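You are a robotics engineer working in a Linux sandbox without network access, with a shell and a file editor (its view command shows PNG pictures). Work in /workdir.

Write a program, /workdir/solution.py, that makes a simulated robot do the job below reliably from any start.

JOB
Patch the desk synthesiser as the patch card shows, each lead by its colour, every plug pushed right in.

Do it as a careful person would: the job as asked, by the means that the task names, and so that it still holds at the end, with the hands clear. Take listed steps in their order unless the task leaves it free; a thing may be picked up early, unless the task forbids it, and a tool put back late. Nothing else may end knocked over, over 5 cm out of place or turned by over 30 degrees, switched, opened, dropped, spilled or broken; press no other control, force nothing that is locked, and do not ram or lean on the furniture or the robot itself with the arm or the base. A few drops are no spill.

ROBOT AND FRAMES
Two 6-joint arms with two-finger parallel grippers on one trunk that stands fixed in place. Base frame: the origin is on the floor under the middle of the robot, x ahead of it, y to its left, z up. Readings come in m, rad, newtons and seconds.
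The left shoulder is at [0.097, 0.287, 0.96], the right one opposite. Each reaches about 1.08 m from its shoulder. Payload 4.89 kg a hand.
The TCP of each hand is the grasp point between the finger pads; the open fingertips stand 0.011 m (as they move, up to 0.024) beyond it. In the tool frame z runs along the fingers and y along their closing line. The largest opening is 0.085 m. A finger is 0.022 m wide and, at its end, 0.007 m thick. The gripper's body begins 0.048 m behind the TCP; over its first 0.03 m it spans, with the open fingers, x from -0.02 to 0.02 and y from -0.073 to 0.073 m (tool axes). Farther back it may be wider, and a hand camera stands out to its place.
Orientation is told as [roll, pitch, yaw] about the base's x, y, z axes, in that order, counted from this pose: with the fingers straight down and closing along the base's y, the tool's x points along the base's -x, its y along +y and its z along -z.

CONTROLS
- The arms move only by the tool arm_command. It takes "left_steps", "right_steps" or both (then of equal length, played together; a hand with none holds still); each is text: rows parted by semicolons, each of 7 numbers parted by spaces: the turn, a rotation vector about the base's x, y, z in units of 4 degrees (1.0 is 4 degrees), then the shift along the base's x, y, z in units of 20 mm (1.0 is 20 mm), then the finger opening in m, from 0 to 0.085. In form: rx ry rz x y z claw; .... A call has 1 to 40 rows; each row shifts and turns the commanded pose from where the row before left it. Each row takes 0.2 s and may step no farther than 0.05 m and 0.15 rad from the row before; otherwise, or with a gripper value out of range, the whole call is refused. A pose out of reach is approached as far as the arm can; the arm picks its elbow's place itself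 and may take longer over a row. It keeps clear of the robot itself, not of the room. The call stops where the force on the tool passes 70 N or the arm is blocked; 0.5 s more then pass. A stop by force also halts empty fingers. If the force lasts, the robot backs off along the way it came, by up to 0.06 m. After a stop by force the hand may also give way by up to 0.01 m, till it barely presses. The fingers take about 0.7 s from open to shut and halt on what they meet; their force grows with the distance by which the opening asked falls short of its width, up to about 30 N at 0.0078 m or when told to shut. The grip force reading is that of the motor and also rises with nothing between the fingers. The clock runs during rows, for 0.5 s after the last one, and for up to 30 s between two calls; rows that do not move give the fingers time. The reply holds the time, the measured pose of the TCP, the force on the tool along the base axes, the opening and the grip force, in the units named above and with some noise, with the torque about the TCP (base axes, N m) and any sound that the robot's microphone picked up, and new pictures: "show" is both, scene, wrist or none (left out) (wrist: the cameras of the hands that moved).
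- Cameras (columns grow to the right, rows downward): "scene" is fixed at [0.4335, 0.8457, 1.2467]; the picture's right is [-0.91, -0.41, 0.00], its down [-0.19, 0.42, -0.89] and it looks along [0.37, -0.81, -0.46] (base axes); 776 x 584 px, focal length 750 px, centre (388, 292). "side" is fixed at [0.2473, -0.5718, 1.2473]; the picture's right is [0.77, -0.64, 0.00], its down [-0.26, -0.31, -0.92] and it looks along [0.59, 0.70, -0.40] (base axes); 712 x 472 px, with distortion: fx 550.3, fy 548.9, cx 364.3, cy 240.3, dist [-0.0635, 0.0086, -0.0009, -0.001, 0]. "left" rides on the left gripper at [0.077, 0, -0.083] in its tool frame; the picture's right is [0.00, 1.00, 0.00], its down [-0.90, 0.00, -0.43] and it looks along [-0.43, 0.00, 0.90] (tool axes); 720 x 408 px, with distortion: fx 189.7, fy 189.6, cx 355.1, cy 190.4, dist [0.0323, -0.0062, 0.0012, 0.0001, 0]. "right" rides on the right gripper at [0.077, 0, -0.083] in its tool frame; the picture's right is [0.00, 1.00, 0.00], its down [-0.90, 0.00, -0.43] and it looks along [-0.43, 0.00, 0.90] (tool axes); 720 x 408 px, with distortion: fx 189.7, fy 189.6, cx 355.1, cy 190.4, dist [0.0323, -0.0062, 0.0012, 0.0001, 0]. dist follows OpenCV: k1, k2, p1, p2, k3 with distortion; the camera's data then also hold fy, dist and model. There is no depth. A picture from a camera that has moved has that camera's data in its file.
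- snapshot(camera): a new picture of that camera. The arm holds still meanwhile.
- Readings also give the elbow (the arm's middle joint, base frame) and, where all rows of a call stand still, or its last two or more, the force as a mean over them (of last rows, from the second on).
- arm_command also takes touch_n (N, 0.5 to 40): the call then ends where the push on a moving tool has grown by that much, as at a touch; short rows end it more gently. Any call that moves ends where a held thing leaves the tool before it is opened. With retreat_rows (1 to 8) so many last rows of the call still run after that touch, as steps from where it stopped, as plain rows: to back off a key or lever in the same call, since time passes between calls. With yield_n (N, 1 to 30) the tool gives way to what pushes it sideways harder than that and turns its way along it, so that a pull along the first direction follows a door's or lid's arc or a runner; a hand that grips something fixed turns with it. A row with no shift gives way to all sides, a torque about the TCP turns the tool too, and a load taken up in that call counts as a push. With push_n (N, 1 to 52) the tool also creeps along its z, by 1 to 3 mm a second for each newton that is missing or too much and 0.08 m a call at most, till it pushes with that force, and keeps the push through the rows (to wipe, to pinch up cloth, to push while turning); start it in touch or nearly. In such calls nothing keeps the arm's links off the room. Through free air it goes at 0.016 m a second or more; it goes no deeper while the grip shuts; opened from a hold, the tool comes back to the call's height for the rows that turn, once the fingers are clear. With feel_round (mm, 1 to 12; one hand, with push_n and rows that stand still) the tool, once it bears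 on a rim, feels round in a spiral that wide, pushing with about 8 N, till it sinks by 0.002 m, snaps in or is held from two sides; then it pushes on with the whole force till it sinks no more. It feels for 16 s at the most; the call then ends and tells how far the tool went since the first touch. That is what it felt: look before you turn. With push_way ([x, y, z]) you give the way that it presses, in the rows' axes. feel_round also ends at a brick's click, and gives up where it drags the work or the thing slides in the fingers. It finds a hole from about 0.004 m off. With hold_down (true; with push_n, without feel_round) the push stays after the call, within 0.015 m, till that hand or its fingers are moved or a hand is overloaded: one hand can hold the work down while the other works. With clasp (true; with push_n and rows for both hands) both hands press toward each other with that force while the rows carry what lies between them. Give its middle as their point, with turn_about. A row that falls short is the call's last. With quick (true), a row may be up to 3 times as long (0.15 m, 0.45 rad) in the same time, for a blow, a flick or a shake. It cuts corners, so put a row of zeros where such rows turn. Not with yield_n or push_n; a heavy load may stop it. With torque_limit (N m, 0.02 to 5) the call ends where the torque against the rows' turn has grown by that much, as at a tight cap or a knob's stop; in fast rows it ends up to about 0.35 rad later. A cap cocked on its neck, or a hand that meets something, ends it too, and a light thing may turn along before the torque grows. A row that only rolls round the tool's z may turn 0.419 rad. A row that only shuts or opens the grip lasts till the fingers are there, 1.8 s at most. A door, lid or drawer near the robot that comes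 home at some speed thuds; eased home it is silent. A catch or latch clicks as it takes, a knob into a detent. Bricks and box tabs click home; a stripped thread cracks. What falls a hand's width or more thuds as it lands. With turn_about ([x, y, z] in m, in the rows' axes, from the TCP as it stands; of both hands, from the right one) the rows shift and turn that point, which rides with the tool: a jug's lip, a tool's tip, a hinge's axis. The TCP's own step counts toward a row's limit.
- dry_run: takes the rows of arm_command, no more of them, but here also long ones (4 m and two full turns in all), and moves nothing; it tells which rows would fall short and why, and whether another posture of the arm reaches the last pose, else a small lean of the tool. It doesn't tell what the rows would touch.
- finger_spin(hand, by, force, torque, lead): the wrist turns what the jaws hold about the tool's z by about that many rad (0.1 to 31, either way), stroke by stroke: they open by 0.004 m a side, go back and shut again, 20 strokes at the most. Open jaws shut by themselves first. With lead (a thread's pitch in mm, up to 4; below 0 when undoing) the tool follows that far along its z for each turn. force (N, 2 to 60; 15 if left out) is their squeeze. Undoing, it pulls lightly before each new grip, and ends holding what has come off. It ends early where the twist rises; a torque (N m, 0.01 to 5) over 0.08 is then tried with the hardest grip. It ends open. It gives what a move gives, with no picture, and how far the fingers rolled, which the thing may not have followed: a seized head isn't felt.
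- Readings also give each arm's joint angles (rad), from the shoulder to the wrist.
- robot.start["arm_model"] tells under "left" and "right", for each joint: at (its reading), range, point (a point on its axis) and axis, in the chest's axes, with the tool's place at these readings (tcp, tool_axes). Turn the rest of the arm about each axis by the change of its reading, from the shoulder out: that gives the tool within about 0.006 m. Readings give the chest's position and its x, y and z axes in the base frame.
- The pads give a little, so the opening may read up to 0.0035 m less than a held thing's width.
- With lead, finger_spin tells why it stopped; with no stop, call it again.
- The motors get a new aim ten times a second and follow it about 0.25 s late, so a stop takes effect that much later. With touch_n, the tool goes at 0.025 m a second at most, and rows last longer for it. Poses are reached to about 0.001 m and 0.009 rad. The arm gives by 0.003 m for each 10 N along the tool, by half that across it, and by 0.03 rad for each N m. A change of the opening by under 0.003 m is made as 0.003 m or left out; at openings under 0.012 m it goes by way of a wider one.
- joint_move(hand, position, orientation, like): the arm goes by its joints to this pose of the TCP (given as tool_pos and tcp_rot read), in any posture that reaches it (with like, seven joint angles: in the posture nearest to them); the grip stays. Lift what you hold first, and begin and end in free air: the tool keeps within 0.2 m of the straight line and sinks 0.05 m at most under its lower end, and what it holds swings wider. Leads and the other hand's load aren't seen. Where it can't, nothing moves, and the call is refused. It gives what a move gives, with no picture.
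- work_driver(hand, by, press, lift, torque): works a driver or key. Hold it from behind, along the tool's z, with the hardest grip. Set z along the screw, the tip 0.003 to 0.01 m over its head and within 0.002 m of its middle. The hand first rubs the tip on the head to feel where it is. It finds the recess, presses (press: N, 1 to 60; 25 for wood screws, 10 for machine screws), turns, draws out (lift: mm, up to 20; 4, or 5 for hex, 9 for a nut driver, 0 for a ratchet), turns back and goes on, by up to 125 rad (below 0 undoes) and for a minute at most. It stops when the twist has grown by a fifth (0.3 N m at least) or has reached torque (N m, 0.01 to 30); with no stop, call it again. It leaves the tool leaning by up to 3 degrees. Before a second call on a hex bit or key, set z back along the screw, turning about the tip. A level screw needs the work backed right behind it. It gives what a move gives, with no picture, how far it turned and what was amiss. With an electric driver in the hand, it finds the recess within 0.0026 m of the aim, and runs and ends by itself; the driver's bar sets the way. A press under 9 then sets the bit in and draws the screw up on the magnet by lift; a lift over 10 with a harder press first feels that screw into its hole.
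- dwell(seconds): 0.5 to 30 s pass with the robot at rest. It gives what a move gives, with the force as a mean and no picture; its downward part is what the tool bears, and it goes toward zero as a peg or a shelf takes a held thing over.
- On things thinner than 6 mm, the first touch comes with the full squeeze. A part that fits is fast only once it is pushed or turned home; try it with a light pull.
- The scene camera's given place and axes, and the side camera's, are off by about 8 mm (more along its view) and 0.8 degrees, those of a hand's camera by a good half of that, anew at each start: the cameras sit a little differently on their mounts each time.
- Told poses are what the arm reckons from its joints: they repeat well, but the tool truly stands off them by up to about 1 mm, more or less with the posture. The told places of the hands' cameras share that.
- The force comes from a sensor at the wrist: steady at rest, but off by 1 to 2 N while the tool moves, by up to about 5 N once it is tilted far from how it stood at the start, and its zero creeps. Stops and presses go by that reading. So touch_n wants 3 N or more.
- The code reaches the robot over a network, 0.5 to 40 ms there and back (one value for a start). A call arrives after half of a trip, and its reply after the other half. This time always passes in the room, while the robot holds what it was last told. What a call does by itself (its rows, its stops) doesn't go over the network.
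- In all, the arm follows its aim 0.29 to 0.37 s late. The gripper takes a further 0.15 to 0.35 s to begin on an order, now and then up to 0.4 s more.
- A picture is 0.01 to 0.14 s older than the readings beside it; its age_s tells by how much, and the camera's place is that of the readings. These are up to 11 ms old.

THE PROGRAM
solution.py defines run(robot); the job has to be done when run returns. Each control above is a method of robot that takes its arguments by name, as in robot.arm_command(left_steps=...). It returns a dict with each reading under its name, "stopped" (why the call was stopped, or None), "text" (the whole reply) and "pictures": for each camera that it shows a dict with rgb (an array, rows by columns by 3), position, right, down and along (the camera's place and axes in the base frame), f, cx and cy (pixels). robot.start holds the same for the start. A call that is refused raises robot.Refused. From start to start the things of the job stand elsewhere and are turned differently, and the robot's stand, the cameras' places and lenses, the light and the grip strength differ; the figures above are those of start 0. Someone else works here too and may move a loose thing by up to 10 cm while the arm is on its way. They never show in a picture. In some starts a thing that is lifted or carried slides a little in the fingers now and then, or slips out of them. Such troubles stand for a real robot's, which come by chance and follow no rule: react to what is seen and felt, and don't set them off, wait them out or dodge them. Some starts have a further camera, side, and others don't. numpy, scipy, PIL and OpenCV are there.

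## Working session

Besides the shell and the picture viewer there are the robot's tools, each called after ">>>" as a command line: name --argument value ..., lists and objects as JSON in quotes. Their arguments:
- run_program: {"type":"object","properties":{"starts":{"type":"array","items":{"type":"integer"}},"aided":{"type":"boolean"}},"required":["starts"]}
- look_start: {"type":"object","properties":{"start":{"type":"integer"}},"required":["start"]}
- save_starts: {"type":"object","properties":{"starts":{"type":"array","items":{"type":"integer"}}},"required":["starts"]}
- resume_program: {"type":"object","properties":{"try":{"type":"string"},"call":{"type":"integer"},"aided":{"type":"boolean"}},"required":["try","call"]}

Start 0 reads:
t: 0.0
left_tool_pos: [0.6651, 0.4481, 1.0978]
left_tcp_rot: [0.0, 0.0, 0.0]
left_force: [0.0, 0.0, 0.0]
left_torque: [0.0, 0.0, 0.0]
left_grip_width: 0.0853
left_grip_force: 0.1
left_joint angles: [-0.271, 0.237, 0.0, 1.419, 1.656, 1.571, -0.269]
left_elbow: [0.158, 0.44, 1.3731]
right_tool_pos: [0.5434, -0.1394, 1.1406]
right_tcp_rot: [0.002, 0.0, -0.002]
right_force: [0.0, 0.0, 0.0]
right_torque: [0.0, 0.0, 0.0]
right_grip_width: 0.0853
right_grip_force: 0.0
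right_joint angles: [0.283, 0.119, 0.0, 1.45, 1.571, 1.569, 0.284]
right_elbow: [0.1059, -0.3989, 1.382]
chest position: [-0.0001, -0.0001, 0.9599]
chest axes: [[1.0, 0.0, 0.0], [0.0, 1.0, 0.0], [0.0, 0.0, 1.0]]
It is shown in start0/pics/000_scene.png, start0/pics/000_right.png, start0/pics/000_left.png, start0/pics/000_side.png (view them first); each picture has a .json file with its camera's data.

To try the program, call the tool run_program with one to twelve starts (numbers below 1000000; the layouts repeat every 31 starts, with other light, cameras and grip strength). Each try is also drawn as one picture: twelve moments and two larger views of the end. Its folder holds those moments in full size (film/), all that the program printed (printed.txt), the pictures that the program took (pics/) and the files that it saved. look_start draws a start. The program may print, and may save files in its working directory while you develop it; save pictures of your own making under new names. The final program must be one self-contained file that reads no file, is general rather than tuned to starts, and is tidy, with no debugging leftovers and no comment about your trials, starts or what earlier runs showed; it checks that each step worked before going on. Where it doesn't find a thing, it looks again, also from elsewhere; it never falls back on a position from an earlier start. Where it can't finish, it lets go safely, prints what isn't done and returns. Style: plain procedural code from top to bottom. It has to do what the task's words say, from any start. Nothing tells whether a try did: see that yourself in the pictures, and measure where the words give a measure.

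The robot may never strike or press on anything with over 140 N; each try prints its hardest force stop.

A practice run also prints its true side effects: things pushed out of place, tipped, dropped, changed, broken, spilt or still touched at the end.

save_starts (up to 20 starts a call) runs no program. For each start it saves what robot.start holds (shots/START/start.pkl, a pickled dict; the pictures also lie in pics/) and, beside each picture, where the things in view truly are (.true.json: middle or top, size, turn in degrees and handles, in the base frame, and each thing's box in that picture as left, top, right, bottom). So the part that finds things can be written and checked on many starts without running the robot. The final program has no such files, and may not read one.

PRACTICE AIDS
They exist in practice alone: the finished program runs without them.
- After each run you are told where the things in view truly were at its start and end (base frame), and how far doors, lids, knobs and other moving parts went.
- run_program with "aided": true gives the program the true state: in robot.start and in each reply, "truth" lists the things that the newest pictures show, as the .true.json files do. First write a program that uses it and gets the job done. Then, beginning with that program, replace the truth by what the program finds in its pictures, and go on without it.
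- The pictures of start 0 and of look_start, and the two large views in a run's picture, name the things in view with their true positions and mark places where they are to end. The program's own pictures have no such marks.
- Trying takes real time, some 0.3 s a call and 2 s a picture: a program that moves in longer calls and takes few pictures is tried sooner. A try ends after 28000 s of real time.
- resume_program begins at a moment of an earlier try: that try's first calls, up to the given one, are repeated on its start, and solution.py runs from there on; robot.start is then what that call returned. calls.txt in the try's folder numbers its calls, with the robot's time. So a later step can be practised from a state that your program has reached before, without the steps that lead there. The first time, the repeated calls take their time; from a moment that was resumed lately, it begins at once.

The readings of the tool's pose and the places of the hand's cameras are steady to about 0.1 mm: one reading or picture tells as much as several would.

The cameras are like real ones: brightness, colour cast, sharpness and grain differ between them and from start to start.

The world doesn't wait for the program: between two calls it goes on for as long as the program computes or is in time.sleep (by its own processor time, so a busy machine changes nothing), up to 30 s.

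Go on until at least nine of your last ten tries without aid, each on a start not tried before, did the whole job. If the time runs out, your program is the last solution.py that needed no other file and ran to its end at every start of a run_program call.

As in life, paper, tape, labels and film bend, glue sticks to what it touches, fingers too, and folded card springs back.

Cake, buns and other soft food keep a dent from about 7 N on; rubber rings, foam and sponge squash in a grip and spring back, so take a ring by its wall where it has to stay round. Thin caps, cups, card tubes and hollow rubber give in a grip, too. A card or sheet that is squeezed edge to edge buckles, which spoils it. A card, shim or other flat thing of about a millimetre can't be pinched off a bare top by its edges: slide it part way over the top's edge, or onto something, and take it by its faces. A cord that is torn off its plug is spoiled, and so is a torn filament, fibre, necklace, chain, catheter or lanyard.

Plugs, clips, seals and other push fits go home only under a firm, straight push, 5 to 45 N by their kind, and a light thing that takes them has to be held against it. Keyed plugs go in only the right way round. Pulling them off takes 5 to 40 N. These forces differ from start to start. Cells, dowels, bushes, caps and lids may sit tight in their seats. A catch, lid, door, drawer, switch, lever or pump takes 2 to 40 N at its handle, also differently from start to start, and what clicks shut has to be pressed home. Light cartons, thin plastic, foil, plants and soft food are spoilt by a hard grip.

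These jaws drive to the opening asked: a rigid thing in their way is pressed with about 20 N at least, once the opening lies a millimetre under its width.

```bash
cd /workdir; ls -laR . | head -50; cat start0/pics/*.json; nproc; python3 -c "import cv2, scipy, numpy; print(cv2.__version__, scipy.__version__, numpy.__version__)"
```

```text
.:
total 16
drwxr-xr-x  4 agent agent 4096 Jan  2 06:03 .
drwxr-xr-x 22 root  root  4096 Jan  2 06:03 ..
drwxr-xr-x  2 agent agent 4096 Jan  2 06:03 pics
drwxr-xr-x  3 agent agent 4096 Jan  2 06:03 start0

./pics:
total 8
drwxr-xr-x 2 agent agent 4096 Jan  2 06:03 .
drwxr-xr-x 4 agent agent 4096 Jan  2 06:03 ..

./start0:
total 12
drwxr-xr-x 3 agent agent 4096 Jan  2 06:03 .
drwxr-xr-x 4 agent agent 4096 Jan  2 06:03 ..
drwxr-xr-x 2 agent agent 4096 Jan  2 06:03 pics

./start0/pics:
total 2008
drwxr-xr-x 2 agent agent   4096 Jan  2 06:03 .
drwxr-xr-x 3 agent agent   4096 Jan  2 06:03 ..
-rw-r--r-- 1 agent agent    271 Jan  1  1970 000_left.json
-rw-r--r-- 1 agent agent 403596 Jan  1  1970 000_left.png
-rw-r--r-- 1 agent agent    274 Jan  1  1970 000_right.json
-rw-r--r-- 1 agent agent 409024 Jan  1  1970 000_right.png
-rw-r--r-- 1 agent agent    199 Jan  1  1970 000_scene.json
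-rw-r--r-- 1 agent agent 691584 Jan  1  1970 000_scene.png
-rw-r--r-- 1 agent agent    276 Jan  1  1970 000_side.json
-rw-r--r-- 1 agent agent 522837 Jan  1  1970 000_side.png
{"position": [0.5885, 0.449, 1.1804], "right": [-0.0012, 1.0, 0.0005], "down": [0.9027, 0.0009, 0.4302], "along": [0.4302, 0.001, -0.9027], "f": 189.7, "cx": 355.1, "cy": 190.4, "fy": 189.6, "dist": [0.0323, -0.0062, 0.0012, 0.0001, 0], "model": "radial", "age_s": 0.038}{"position": [0.4658, -0.1417, 1.2236], "right": [0.0002, 1.0, 0.0028], "down": [0.9028, -0.0013, 0.4301], "along": [0.4301, 0.0025, -0.9028], "f": 189.7, "cx": 355.1, "cy": 190.4, "fy": 189.6, "dist": [0.0323, -0.0062, 0.0012, 0.0001, 0], "model": "radial", "age_s": 0.026}{"position": [0.4335, 0.8457, 1.2467], "right": [-0.9114, -0.4116, 0.0], "down": [-0.1888, 0.4182, -0.8885], "along": [0.3657, -0.8098, -0.4588], "f": 750.2, "cx": 388.0, "cy": 292.0, "age_s": 0.048}{"position": [0.2473, -0.5718, 1.2473], "right": [0.7693, -0.6389, 0.0], "down": [-0.2563, -0.3086, -0.916], "along": [0.5852, 0.7047, -0.4012], "f": 550.3, "cx": 364.3, "cy": 240.3, "fy": 548.9, "dist": [-0.0635, 0.0086, -0.0009, -0.001, 0], "model": "radial", "age_s": 0.05}2
4.12.0 1.16.1 2.3.5
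```

View /workdir/start0/pics/000_scene.png

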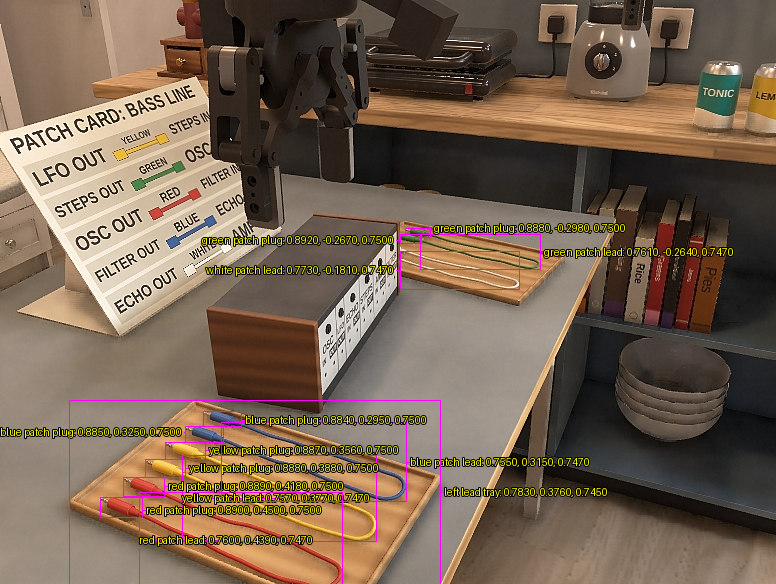

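View /workdir/start0/pics/000_right.png

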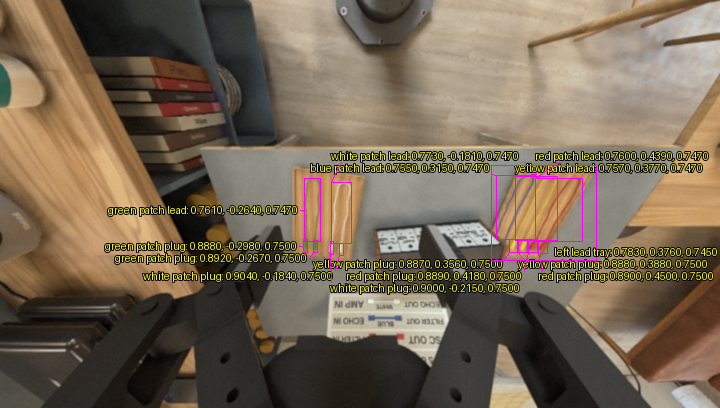

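View /workdir/start0/pics/000_left.png

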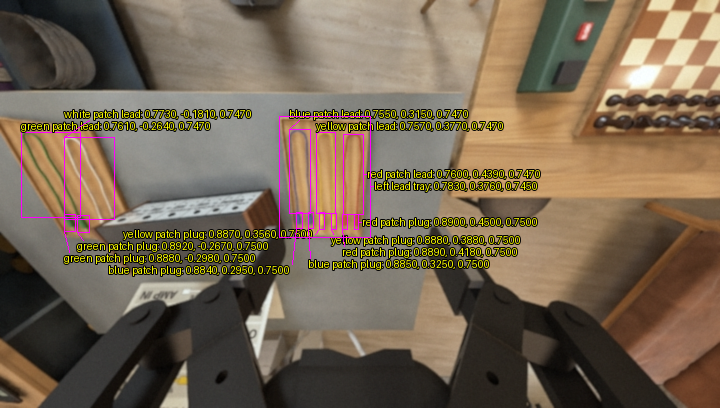

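View /workdir/start0/pics/000_side.png

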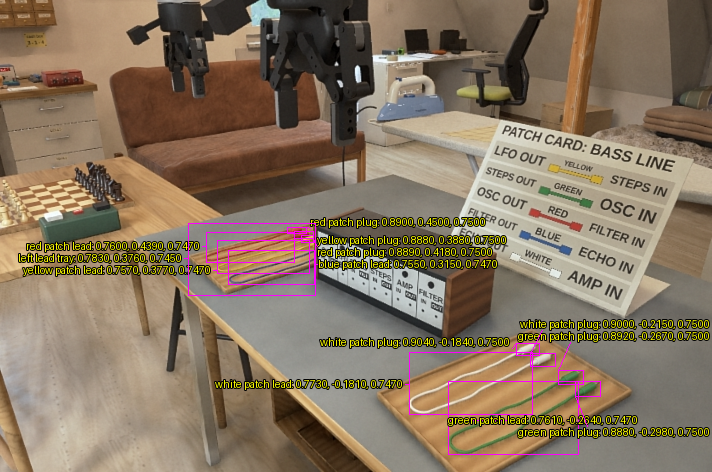

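>>> save_starts --starts '[0,1,2,3,4,5,6,7,8,9,10,11,12,13,14,15,16,17,18,19]'

```text
shots/0: start.pkl, pics/000_scene.true.json, pics/000_right.true.json, pics/000_left.true.json, pics/000_side.true.json
shots/1: start.pkl, pics/000_scene.true.json, pics/000_right.true.json, pics/000_left.true.json, pics/000_side.true.json
shots/2: start.pkl, pics/000_scene.true.json, pics/000_right.true.json, pics/000_left.true.json, pics/000_side.true.json
shots/3: start.pkl, pics/000_scene.true.json, pics/000_right.true.json, pics/000_left.true.json, pics/000_side.true.json
shots/4: start.pkl, pics/000_scene.true.json, pics/000_right.true.json, pics/000_left.true.json, pics/000_side.true.json
shots/5: start.pkl, pics/000_scene.true.json, pics/000_right.true.json, pics/000_left.true.json, pics/000_side.true.json
shots/6: start.pkl, pics/000_scene.true.json, pics/000_right.true.json, pics/000_left.true.json, pics/000_side.true.json
shots/7: start.pkl, pics/000_scene.true.json, pics/000_right.true.json, pics/000_left.true.json, pics/000_side.true.json
shots/8: start.pkl, pics/000_scene.true.json, pics/000_right.true.json, pics/000_left.true.json, pics/000_side.true.json
shots/9: start.pkl, pics/000_scene.true.json, pics/000_right.true.json, pics/000_left.true.json, pics/000_side.true.json
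shots/10: start.pkl, pics/000_scene.true.json, pics/000_right.true.json, pics/000_left.true.json, pics/000_side.true.json
shots/11: start.pkl, pics/000_scene.true.json, pics/000_right.true.json, pics/000_left.true.json, pics/000_side.true.json
shots/12: start.pkl, pics/000_scene.true.json, pics/000_right.true.json, pics/000_left.true.json, pics/000_side.true.json
shots/13: start.pkl, pics/000_scene.true.json, pics/000_right.true.json, pics/000_left.true.json, pics/000_side.true.json
shots/14: start.pkl, pics/000_scene.true.json, pics/000_right.true.json, pics/000_left.true.json, pics/000_side.true.json
shots/15: start.pkl, pics/000_scene.true.json, pics/000_right.true.json, pics/000_left.true.json, pics/000_side.true.json
shots/16: start.pkl, pics/000_scene.true.json, pics/000_right.true.json, pics/000_left.true.json, pics/000_side.true.json
shots/17: start.pkl, pics/000_scene.true.json, pics/000_right.true.json, pics/000_left.true.json, pics/000_side.true.json
shots/18: start.pkl, pics/000_scene.true.json, pics/000_right.true.json, pics/000_left.true.json, pics/000_side.true.json
shots/19: start.pkl, pics/000_scene.true.json, pics/000_right.true.json, pics/000_left.true.json, pics/000_side.true.json
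```

```bash
cd /workdir; ls shots/0 shots/0/pics; for c in scene right left side; do echo == $c; cat shots/0/pics/000_$c.true.json; echo; done; python3 -c "
import pickle
d=pickle.load(open('shots/0/start.pkl','rb'))
for k,v in d.items():
    if k=='pictures':
        for c,p in v.items(): print(c,{a:(b if a!='rgb' else b.shape) for a,b in p.items()})
    else: print(k,v)
"
```

```text
shots/0:
pics
start.pkl

shots/0/pics:
000_left.json
000_left.png
000_left.true.json
000_right.json
000_right.png
000_right.true.json
000_scene.json
000_scene.png
000_scene.true.json
000_side.json
000_side.png
000_side.true.json
== scene
{"time_s": 0.0, "things": [{"name": "yellow patch lead", "centre": [0.757, 0.377, 0.747], "corners": [[0.865, 0.388, 0.75], [0.661, 0.391, 0.747], [0.662, 0.367, 0.747], [0.864, 0.357, 0.75]], "top_z": 0.751, "box": [182, 455, 376, 541]}, {"name": "yellow patch plug", "centre": [0.888, 0.388, 0.75], "size": [0.011, 0.011, 0.05], "yaw": -92.0, "tilt": 90, "foot_top_z": [0.745, 0.756], "box": [145, 459, 185, 477]}, {"name": "yellow patch plug", "centre": [0.887, 0.356, 0.75], "size": [0.011, 0.011, 0.05], "yaw": -92.0, "tilt": 90, "foot_top_z": [0.745, 0.756], "box": [165, 442, 205, 459]}, {"name": "green patch lead", "centre": [0.761, -0.264, 0.747], "corners": [[0.869, -0.264, 0.75], [0.668, -0.236, 0.747], [0.663, -0.262, 0.747], [0.865, -0.295, 0.75]], "top_z": 0.751, "box": [420, 234, 540, 269]}, {"name": "green patch plug", "centre": [0.892, -0.267, 0.75], "size": [0.011, 0.011, 0.05], "yaw": -98.0, "tilt": 90, "foot_top_z": [0.745, 0.756], "box": [400, 234, 421, 243]}, {"name": "green patch plug", "centre": [0.888, -0.298, 0.75], "size": [0.011, 0.011, 0.05], "yaw": -98.0, "tilt": 90, "foot_top_z": [0.745, 0.756], "box": [405, 228, 430, 237]}, {"name":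 "red patch lead", "centre": [0.76, 0.439, 0.747], "corners": [[0.867, 0.45, 0.75], [0.666, 0.455, 0.747], [0.663, 0.433, 0.747], [0.866, 0.419, 0.75]], "top_z": 0.751, "box": [139, 492, 342, 584]}, {"name": "red patch plug", "centre": [0.89, 0.45, 0.75], "size": [0.011, 0.011, 0.05], "yaw": -92.0, "tilt": 90, "foot_top_z": [0.745, 0.756], "box": [100, 497, 142, 517]}, {"name": "red patch plug", "centre": [0.889, 0.418, 0.75], "size": [0.011, 0.011, 0.05], "yaw": -92.0, "tilt": 90, "foot_top_z": [0.745, 0.756], "box": [123, 477, 164, 496]}, {"name": "blue patch lead", "centre": [0.755, 0.315, 0.747], "corners": [[0.863, 0.326, 0.75], [0.659, 0.335, 0.747], [0.657, 0.309, 0.747], [0.861, 0.296, 0.75]], "top_z": 0.751, "box": [221, 422, 406, 501]}, {"name": "blue patch plug", "centre": [0.885, 0.325, 0.75], "size": [0.011, 0.011, 0.05], "yaw": -92.0, "tilt": 90, "foot_top_z": [0.745, 0.756], "box": [185, 426, 223, 442]}, {"name": "blue patch plug", "centre": [0.884, 0.295, 0.75], "size": [0.011, 0.011, 0.05], "yaw": -92.0, "tilt": 90, "foot_top_z": [0.745, 0.756], "box": [203, 411, 241, 426]}, {"name": "white patch lead", "centre": [0.773, -0.181, 0.747], "corners": [[0.881, -0.181, 0.75], [0.679, -0.153, 0.747], [0.675, -0.178, 0.747], [0.877, -0.212, 0.75]], "top_z": 0.751, "box": [400, 251, 519, 289]}, {"name": "white patch plug", "centre": [0.904, -0.184, 0.75], "size": [0.011, 0.011, 0.05], "yaw": -98.0, "tilt": 90, "foot_top_z": [0.745, 0.756]}, {"name": "white patch plug", "centre": [0.9, -0.215, 0.75], "size": [0.011, 0.011, 0.05], "yaw": -98.0, "tilt": 90, "foot_top_z": [0.745, 0.756]}, {"name": "left lead tray", "centre": [0.783, 0.376, 0.745], "size": [0.19, 0.31, 0.011], "yaw": -92.0, "tilt": 0, "foot_top_z": [0.74, 0.751], "box": [69, 400, 440, 584]}]}
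== right
{"time_s": 0.0, "things": [{"name": "yellow patch lead", "centre": [0.757, 0.377, 0.747], "corners": [[0.865, 0.388, 0.75], [0.661, 0.391, 0.747], [0.662, 0.367, 0.747], [0.864, 0.357, 0.75]], "top_z": 0.751, "box": [515, 176, 557, 240]}, {"name": "yellow patch plug", "centre": [0.888, 0.388, 0.75], "size": [0.011, 0.011, 0.05], "yaw": -92.0, "tilt": 90, "foot_top_z": [0.745, 0.756], "box": [518, 240, 527, 252]}, {"name": "yellow patch plug", "centre": [0.887, 0.356, 0.75], "size": [0.011, 0.011, 0.05], "yaw": -92.0, "tilt": 90, "foot_top_z": [0.745, 0.756], "box": [509, 239, 517, 252]}, {"name": "green patch lead", "centre": [0.761, -0.264, 0.747], "corners": [[0.869, -0.264, 0.75], [0.668, -0.236, 0.747], [0.663, -0.262, 0.747], [0.865, -0.295, 0.75]], "top_z": 0.751, "box": [304, 178, 320, 241]}, {"name": "green patch plug", "centre": [0.892, -0.267, 0.75], "size": [0.011, 0.011, 0.05], "yaw": -98.0, "tilt": 90, "foot_top_z": [0.745, 0.756], "box": [313, 240, 317, 252]}, {"name": "green patch plug", "centre": [0.888, -0.298, 0.75], "size": [0.011, 0.011, 0.05], "yaw": -98.0, "tilt": 90, "foot_top_z": [0.745, 0.756], "box": [303, 239, 307, 252]}, {"name": "red patch lead", "centre": [0.76, 0.439, 0.747], "corners": [[0.867, 0.45, 0.75], [0.666, 0.455, 0.747], [0.663, 0.433, 0.747], [0.866, 0.419, 0.75]], "top_z": 0.751, "box": [535, 178, 582, 241]}, {"name": "red patch plug", "centre": [0.89, 0.45, 0.75], "size": [0.011, 0.011, 0.05], "yaw": -92.0, "tilt": 90, "foot_top_z": [0.745, 0.756], "box": [538, 240, 547, 253]}, {"name": "red patch plug", "centre": [0.889, 0.418, 0.75], "size": [0.011, 0.011, 0.05], "yaw": -92.0, "tilt": 90, "foot_top_z": [0.745, 0.756], "box": [528, 239, 537, 252]}, {"name": "blue patch lead", "centre": [0.755, 0.315, 0.747], "corners":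 [[0.863, 0.326, 0.75], [0.659, 0.335, 0.747], [0.657, 0.309, 0.747], [0.861, 0.296, 0.75]], "top_z": 0.751, "box": [496, 175, 535, 239]}, {"name": "blue patch plug", "centre": [0.885, 0.325, 0.75], "size": [0.011, 0.011, 0.05], "yaw": -92.0, "tilt": 90, "foot_top_z": [0.745, 0.756]}, {"name": "blue patch plug", "centre": [0.884, 0.295, 0.75], "size": [0.011, 0.011, 0.05], "yaw": -92.0, "tilt": 90, "foot_top_z": [0.745, 0.756]}, {"name": "white patch lead", "centre": [0.773, -0.181, 0.747], "corners": [[0.881, -0.181, 0.75], [0.679, -0.153, 0.747], [0.675, -0.178, 0.747], [0.877, -0.212, 0.75]], "top_z": 0.751, "box": [331, 182, 351, 243]}, {"name": "white patch plug", "centre": [0.904, -0.184, 0.75], "size": [0.011, 0.011, 0.05], "yaw": -98.0, "tilt": 90, "foot_top_z": [0.745, 0.756], "box": [339, 243, 343, 255]}, {"name": "white patch plug", "centre": [0.9, -0.215, 0.75], "size": [0.011, 0.011, 0.05], "yaw": -98.0, "tilt": 90, "foot_top_z": [0.745, 0.756], "box": [330, 241, 333, 254]}, {"name": "left lead tray", "centre": [0.783, 0.376, 0.745], "size": [0.19, 0.31, 0.011], "yaw": -92.0, "tilt": 0, "foot_top_z": [0.74, 0.751], "box": [491, 165, 596, 260]}]}
== left
{"time_s": 0.0, "things": [{"name": "yellow patch lead", "centre": [0.757, 0.377, 0.747], "corners": [[0.865, 0.388, 0.75], [0.661, 0.391, 0.747], [0.662, 0.367, 0.747], [0.864, 0.357, 0.75]], "top_z": 0.751, "box": [316, 132, 335, 213]}, {"name": "yellow patch plug", "centre": [0.888, 0.388, 0.75], "size": [0.011, 0.011, 0.05], "yaw": -92.0, "tilt": 90, "foot_top_z": [0.745, 0.756], "box": [331, 213, 336, 229]}, {"name": "yellow patch plug", "centre": [0.887, 0.356, 0.75], "size": [0.011, 0.011, 0.05], "yaw": -92.0, "tilt": 90, "foot_top_z": [0.745, 0.756], "box": [319, 212, 324, 229]}, {"name": "green patch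 lead", "centre": [0.761, -0.264, 0.747], "corners": [[0.869, -0.264, 0.75], [0.668, -0.236, 0.747], [0.663, -0.262, 0.747], [0.865, -0.295, 0.75]], "top_z": 0.751, "box": [21, 132, 80, 217]}, {"name": "green patch plug", "centre": [0.892, -0.267, 0.75], "size": [0.011, 0.011, 0.05], "yaw": -98.0, "tilt": 90, "foot_top_z": [0.745, 0.756], "box": [77, 215, 89, 232]}, {"name": "green patch plug", "centre": [0.888, -0.298, 0.75], "size": [0.011, 0.011, 0.05], "yaw": -98.0, "tilt": 90, "foot_top_z": [0.745, 0.756], "box": [64, 214, 75, 231]}, {"name": "red patch lead", "centre": [0.76, 0.439, 0.747], "corners": [[0.867, 0.45, 0.75], [0.666, 0.455, 0.747], [0.663, 0.433, 0.747], [0.866, 0.419, 0.75]], "top_z": 0.751, "box": [343, 134, 363, 214]}, {"name": "red patch plug", "centre": [0.89, 0.45, 0.75], "size": [0.011, 0.011, 0.05], "yaw": -92.0, "tilt": 90, "foot_top_z": [0.745, 0.756], "box": [354, 214, 358, 229]}, {"name": "red patch plug", "centre": [0.889, 0.418, 0.75], "size": [0.011, 0.011, 0.05], "yaw": -92.0, "tilt": 90, "foot_top_z": [0.745, 0.756], "box": [342, 214, 347, 229]}, {"name": "blue patch lead", "centre": [0.755, 0.315, 0.747], "corners": [[0.863, 0.326, 0.75], [0.659, 0.335, 0.747], [0.657, 0.309, 0.747], [0.861, 0.296, 0.75]], "top_z": 0.751, "box": [289, 129, 310, 213]}, {"name": "blue patch plug", "centre": [0.885, 0.325, 0.75], "size": [0.011, 0.011, 0.05], "yaw": -92.0, "tilt": 90, "foot_top_z": [0.745, 0.756], "box": [308, 212, 313, 228]}, {"name": "blue patch plug", "centre": [0.884, 0.295, 0.75], "size": [0.011, 0.011, 0.05], "yaw": -92.0, "tilt": 90, "foot_top_z": [0.745, 0.756], "box": [296, 212, 302, 228]}, {"name": "white patch lead", "centre": [0.773, -0.181, 0.747], "corners": [[0.881, -0.181, 0.75], [0.679, -0.153, 0.747], [0.675, -0.178, 0.747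], [0.877, -0.212, 0.75]], "top_z": 0.751, "box": [64, 137, 114, 219]}, {"name": "white patch plug", "centre": [0.904, -0.184, 0.75], "size": [0.011, 0.011, 0.05], "yaw": -98.0, "tilt": 90, "foot_top_z": [0.745, 0.756]}, {"name": "white patch plug", "centre": [0.9, -0.215, 0.75], "size": [0.011, 0.011, 0.05], "yaw": -98.0, "tilt": 90, "foot_top_z": [0.745, 0.756]}, {"name": "left lead tray", "centre": [0.783, 0.376, 0.745], "size": [0.19, 0.31, 0.011], "yaw": -92.0, "tilt": 0, "foot_top_z": [0.74, 0.751], "box": [279, 116, 370, 237]}]}
== side
{"time_s": 0.0, "things": [{"name": "yellow patch lead", "centre": [0.757, 0.377, 0.747], "corners": [[0.865, 0.388, 0.75], [0.661, 0.391, 0.747], [0.662, 0.367, 0.747], [0.864, 0.357, 0.75]], "top_z": 0.751, "box": [217, 240, 309, 273]}, {"name": "yellow patch plug", "centre": [0.888, 0.388, 0.75], "size": [0.011, 0.011, 0.05], "yaw": -92.0, "tilt": 90, "foot_top_z": [0.745, 0.756], "box": [301, 235, 313, 242]}, {"name": "yellow patch plug", "centre": [0.887, 0.356, 0.75], "size": [0.011, 0.011, 0.05], "yaw": -92.0, "tilt": 90, "foot_top_z": [0.745, 0.756]}, {"name": "green patch lead", "centre": [0.761, -0.264, 0.747], "corners": [[0.869, -0.264, 0.75], [0.668, -0.236, 0.747], [0.663, -0.262, 0.747], [0.865, -0.295, 0.75]], "top_z": 0.751, "box": [448, 381, 578, 454]}, {"name": "green patch plug", "centre": [0.892, -0.267, 0.75], "size": [0.011, 0.011, 0.05], "yaw": -98.0, "tilt": 90, "foot_top_z": [0.745, 0.756], "box": [558, 370, 583, 384]}, {"name": "green patch plug", "centre": [0.888, -0.298, 0.75], "size": [0.011, 0.011, 0.05], "yaw": -98.0, "tilt": 90, "foot_top_z": [0.745, 0.756], "box": [575, 381, 600, 396]}, {"name": "red patch lead", "centre": [0.76, 0.439, 0.747], "corners": [[0.867, 0.45, 0.75], [0.666, 0.455, 0.747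], [0.663, 0.433, 0.747], [0.866, 0.419, 0.75]], "top_z": 0.751, "box": [206, 232, 294, 262]}, {"name": "red patch plug", "centre": [0.89, 0.45, 0.75], "size": [0.011, 0.011, 0.05], "yaw": -92.0, "tilt": 90, "foot_top_z": [0.745, 0.756], "box": [287, 227, 306, 233]}, {"name": "red patch plug", "centre": [0.889, 0.418, 0.75], "size": [0.011, 0.011, 0.05], "yaw": -92.0, "tilt": 90, "foot_top_z": [0.745, 0.756], "box": [294, 231, 313, 238]}, {"name": "blue patch lead", "centre": [0.755, 0.315, 0.747], "corners": [[0.863, 0.326, 0.75], [0.659, 0.335, 0.747], [0.657, 0.309, 0.747], [0.861, 0.296, 0.75]], "top_z": 0.751, "box": [228, 250, 314, 284]}, {"name": "blue patch plug", "centre": [0.885, 0.325, 0.75], "size": [0.011, 0.011, 0.05], "yaw": -92.0, "tilt": 90, "foot_top_z": [0.745, 0.756]}, {"name": "blue patch plug", "centre": [0.884, 0.295, 0.75], "size": [0.011, 0.011, 0.05], "yaw": -92.0, "tilt": 90, "foot_top_z": [0.745, 0.756]}, {"name": "white patch lead", "centre": [0.773, -0.181, 0.747], "corners": [[0.881, -0.181, 0.75], [0.679, -0.153, 0.747], [0.675, -0.178, 0.747], [0.877, -0.212, 0.75]], "top_z": 0.751, "box": [409, 352, 532, 414]}, {"name": "white patch plug", "centre": [0.904, -0.184, 0.75], "size": [0.011, 0.011, 0.05], "yaw": -98.0, "tilt": 90, "foot_top_z": [0.745, 0.756], "box": [516, 343, 539, 355]}, {"name": "white patch plug", "centre": [0.9, -0.215, 0.75], "size": [0.011, 0.011, 0.05], "yaw": -98.0, "tilt": 90, "foot_top_z": [0.745, 0.756], "box": [530, 353, 555, 366]}, {"name": "left lead tray", "centre": [0.783, 0.376, 0.745], "size": [0.19, 0.31, 0.011], "yaw": -92.0, "tilt": 0, "foot_top_z": [0.74, 0.751], "box": [188, 223, 315, 295]}]}
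stopped None
text t: 0.0
left_tool_pos: [0.6651, 0.4481, 1.0978]
left_tcp_rot: [0.0, 0.0, 0.0]
left_force: [0.0, 0.0, 0.0]
left_torque: [0.0, 0.0, 0.0]
left_grip_width: 0.0853
left_grip_force: 0.1
left_joint angles: [-0.271, 0.237, 0.0, 1.419, 1.656, 1.571, -0.269]
left_elbow: [0.158, 0.44, 1.3731]
right_tool_pos: [0.5434, -0.1394, 1.1406]
right_tcp_rot: [0.002, 0.0, -0.002]
right_force: [0.0, 0.0, 0.0]
right_torque: [0.0, 0.0, 0.0]
right_grip_width: 0.0853
right_grip_force: 0.0
right_joint angles: [0.283, 0.119, 0.0, 1.45, 1.571, 1.569, 0.284]
right_elbow: [0.1059, -0.3989, 1.382]
chest position: [-0.0001, -0.0001, 0.9599]
chest axes: [[1.0, 0.0, 0.0], [0.0, 1.0, 0.0], [0.0, 0.0, 1.0]]
t 0.0
left_tool_pos [0.6651, 0.4481, 1.0978]
left_tcp_rot [0.0, 0.0, 0.0]
left_force [0.0, 0.0, 0.0]
left_torque [0.0, 0.0, 0.0]
left_grip_width 0.0853
left_grip_force 0.1
left_joint angles [-0.271, 0.237, 0.0, 1.419, 1.656, 1.571, -0.269]
left_elbow [0.158, 0.44, 1.3731]
right_tool_pos [0.5434, -0.1394, 1.1406]
right_tcp_rot [0.002, 0.0, -0.002]
right_force [0.0, 0.0, 0.0]
right_torque [0.0, 0.0, 0.0]
right_grip_width 0.0853
right_grip_force 0.0
right_joint angles [0.283, 0.119, 0.0, 1.45, 1.571, 1.569, 0.284]
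right_elbow [0.1059, -0.3989, 1.382]
chest position [-0.0001, -0.0001, 0.9599]
chest axes [[1.0, 0.0, 0.0], [0.0, 1.0, 0.0], [0.0, 0.0, 1.0]]
scene {'position': array([0.4335, 0.8457, 1.2467]), 'right': array([-0.9114, -0.4116,  0.    ]), 'down': array([-0.1888,  0.4182, -0.8885]), 'along': array([ 0.3657, -0.8098, -0.4588]), 'f': 750.2, 'cx': 388.0, 'cy': 292.0, 'age_s': 0.048, 'rgb': (584, 776, 3)}
right {'position': array([ 0.4658, -0.1417,  1.2236]), 'right': array([2.0e-04, 1.0e+00, 2.8e-03]), 'down': array([ 0.9028, -0.0013,  0.4301]), 'along': array([ 0.4301,  0.0025, -0.9028]), 'f': 189.7, 'cx': 355.1, 'cy': 190.4, 'fy': 189.6, 'dist': array([ 0.0323, -0.0062,  0.0012,  0.0001,  0.    ]), 'model': 'radial', 'age_s': 0.026, 'rgb': (408, 720, 3)}
left {'position': array([0.5885, 0.449 , 1.1804]), 'right': array([-1.2e-03,  1.0e+00,  5.0e-04]), 'down': array([9.027e-01, 9.000e-04, 4.302e-01]), 'along': array([ 0.4302,  0.001 , -0.9027]), 'f': 189.7, 'cx': 355.1, 'cy': 190.4, 'fy': 189.6, 'dist': array([ 0.0323, -0.0062,  0.0012,  0.0001,  0.    ]), 'model': 'radial', 'age_s': 0.038, 'rgb': (408, 720, 3)}
side {'position': array([ 0.2473, -0.5718,  1.2473]), 'right': array([ 0.7693, -0.6389,  0.    ]), 'down': array([-0.2563, -0.3086, -0.916 ]), 'along': array([ 0.5852,  0.7047, -0.4012]), 'f': 550.3, 'cx': 364.3, 'cy': 240.3, 'fy': 548.9, 'dist': array([-0.0635,  0.0086, -0.0009, -0.001 ,  0.    ]), 'model': 'radial', 'age_s': 0.05, 'rgb': (472, 712, 3)}
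arm_model {'left': {'at': [-0.26983, 0.23736, 0.0, 1.4186, 1.65667, 1.5708, -0.26948], 'range': [[-2.96706, 2.96706], [-1.65806, 1.95477], [0.0, 0.0], [0.03491, 2.86234], [-1.15192, 4.76475], [-2.96706, 2.96706], [-3.05433, 3.05433]], 'point': [[0.06, 0.42, 0.0], [0.0968, 0.287, 0.0], [0.0968, 0.287, 0.0], [0.1582, 0.4399, 0.4131], [0.5346, 0.544, 0.3797], [0.5685, 0.4216, 0.3797], [0.6649, 0.4483, 0.2798]], 'axis': [[0.0, 0.0, -1.0], [-0.2665, 0.9638, 0.0], [0.0, 0.0, 0.0], [-0.2665, 0.9638, 0.0], [0.2665, -0.9638, 0.0], [0.9638, 0.2665, 0.0007], [-0.0006, -0.0002, 1.0]], 'slides': [False, False, False, False, False, False, False], 'tcp': [0.665, 0.4483, 0.1377], 'tool_axes': [[-1.0, -0.0003, -0.0006], [-0.0003, 1.0, 0.0002], [0.0006, 0.0002, -1.0]]}, 'right': {'at': [0.28274, 0.11833, 0.0, 1.45107, 1.57045, 1.56853, 0.28379], 'range': [[-2.96706, 2.96706], [-1.65806, 1.95477], [0.0, 0.0], [0.03491, 2.86234], [-1.15192, 4.76475], [-2.96706, 2.96706], [-3.05433, 3.05433]], 'point': [[0.06, -0.42, 0.0], [0.0215, -0.2875, 0.0], [0.0215, -0.2875, 0.0], [0.1063, -0.3993, 0.422], [0.4827, -0.2899, 0.4225], [0.4473, -0.1679, 0.4225], [0.5433, -0.1398, 0.3226]], 'axis': [[0.0, 0.0, 1.0], [-0.279, 0.9603, 0.0], [0.0, 0.0, 0.0], [-0.279, 0.9603, 0.0], [0.279, -0.9603, 0.0], [-0.9603, -0.279, -0.001], [0.0003, 0.0025, -1.0]], 'slides': [False, False, False, False, False, False, False], 'tcp': [0.5434, -0.1394, 0.1806], 'tool_axes': [[-1.0, 0.0011, -0.0003], [0.0011, 1.0, 0.0025], [0.0003, 0.0025, -1.0]]}}
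```

>>> save_starts --starts '[20,21,22,23,24,25,26,27,28,29,30]'

```text
shots/20: start.pkl, pics/000_scene.true.json, pics/000_right.true.json, pics/000_left.true.json, pics/000_side.true.json
shots/21: start.pkl, pics/000_scene.true.json, pics/000_right.true.json, pics/000_left.true.json, pics/000_side.true.json
shots/22: start.pkl, pics/000_scene.true.json, pics/000_right.true.json, pics/000_left.true.json, pics/000_side.true.json
shots/23: start.pkl, pics/000_scene.true.json, pics/000_right.true.json, pics/000_left.true.json, pics/000_side.true.json
shots/24: start.pkl, pics/000_scene.true.json, pics/000_right.true.json, pics/000_left.true.json, pics/000_side.true.json
shots/25: start.pkl, pics/000_scene.true.json, pics/000_right.true.json, pics/000_left.true.json, pics/000_side.true.json
shots/26: start.pkl, pics/000_scene.true.json, pics/000_right.true.json, pics/000_left.true.json, pics/000_side.true.json
shots/27: start.pkl, pics/000_scene.true.json, pics/000_right.true.json, pics/000_left.true.json, pics/000_side.true.json
shots/28: start.pkl, pics/000_scene.true.json, pics/000_right.true.json, pics/000_left.true.json, pics/000_side.true.json
shots/29: start.pkl, pics/000_scene.true.json, pics/000_right.true.json, pics/000_left.true.json, pics/000_side.true.json
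shots/30: start.pkl, pics/000_scene.true.json, pics/000_right.true.json, pics/000_left.true.json, pics/000_side.true.json
```

```bash
cd /workdir; mkdir -p dev view; cat > dev/sheet.py <<'E'
import sys, cv2, numpy as np
def sheet(files, out, cols=3, w=640, labels=None):
    ims=[]
    for i,f in enumerate(files):
        im=cv2.imread(f) if isinstance(f,str) else f
        if im is None: im=np.zeros((100,100,3),np.uint8)
        im=cv2.resize(im,(w,int(im.shape[0]*w/im.shape[1])),interpolation=cv2.INTER_AREA if w<im.shape[1] else cv2.INTER_CUBIC)
        if labels: cv2.putText(im,str(labels[i]),(5,22),0,0.7,(0,255,0),2)
        ims.append(im)
    h=max(i.shape[0] for i in ims)
    rows=(len(ims)+cols-1)//cols
    S=np.zeros((rows*h,cols*w,3),np.uint8)
    for k,im in enumerate(ims):
        S[(k//cols)*h:(k//cols)*h+im.shape[0],(k%cols)*w:(k%cols+1)*w]=im
    cv2.imwrite(out,S)
E
cd dev; python3 -c "
from sheet import *
import os
sheet([f'../shots/{s}/pics/000_scene.png' for s in range(1,10)],'../view/a.png',labels=range(1,10))
for s in range(20): print(s, os.listdir(f'../shots/{s}/pics').__len__())
"
```

```text
0 12
1 12
2 12
3 12
4 12
5 12
6 12
7 12
8 12
9 12
10 12
11 12
12 12
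13 12
14 12
15 12
16 12
17 12
18 12
19 12
```

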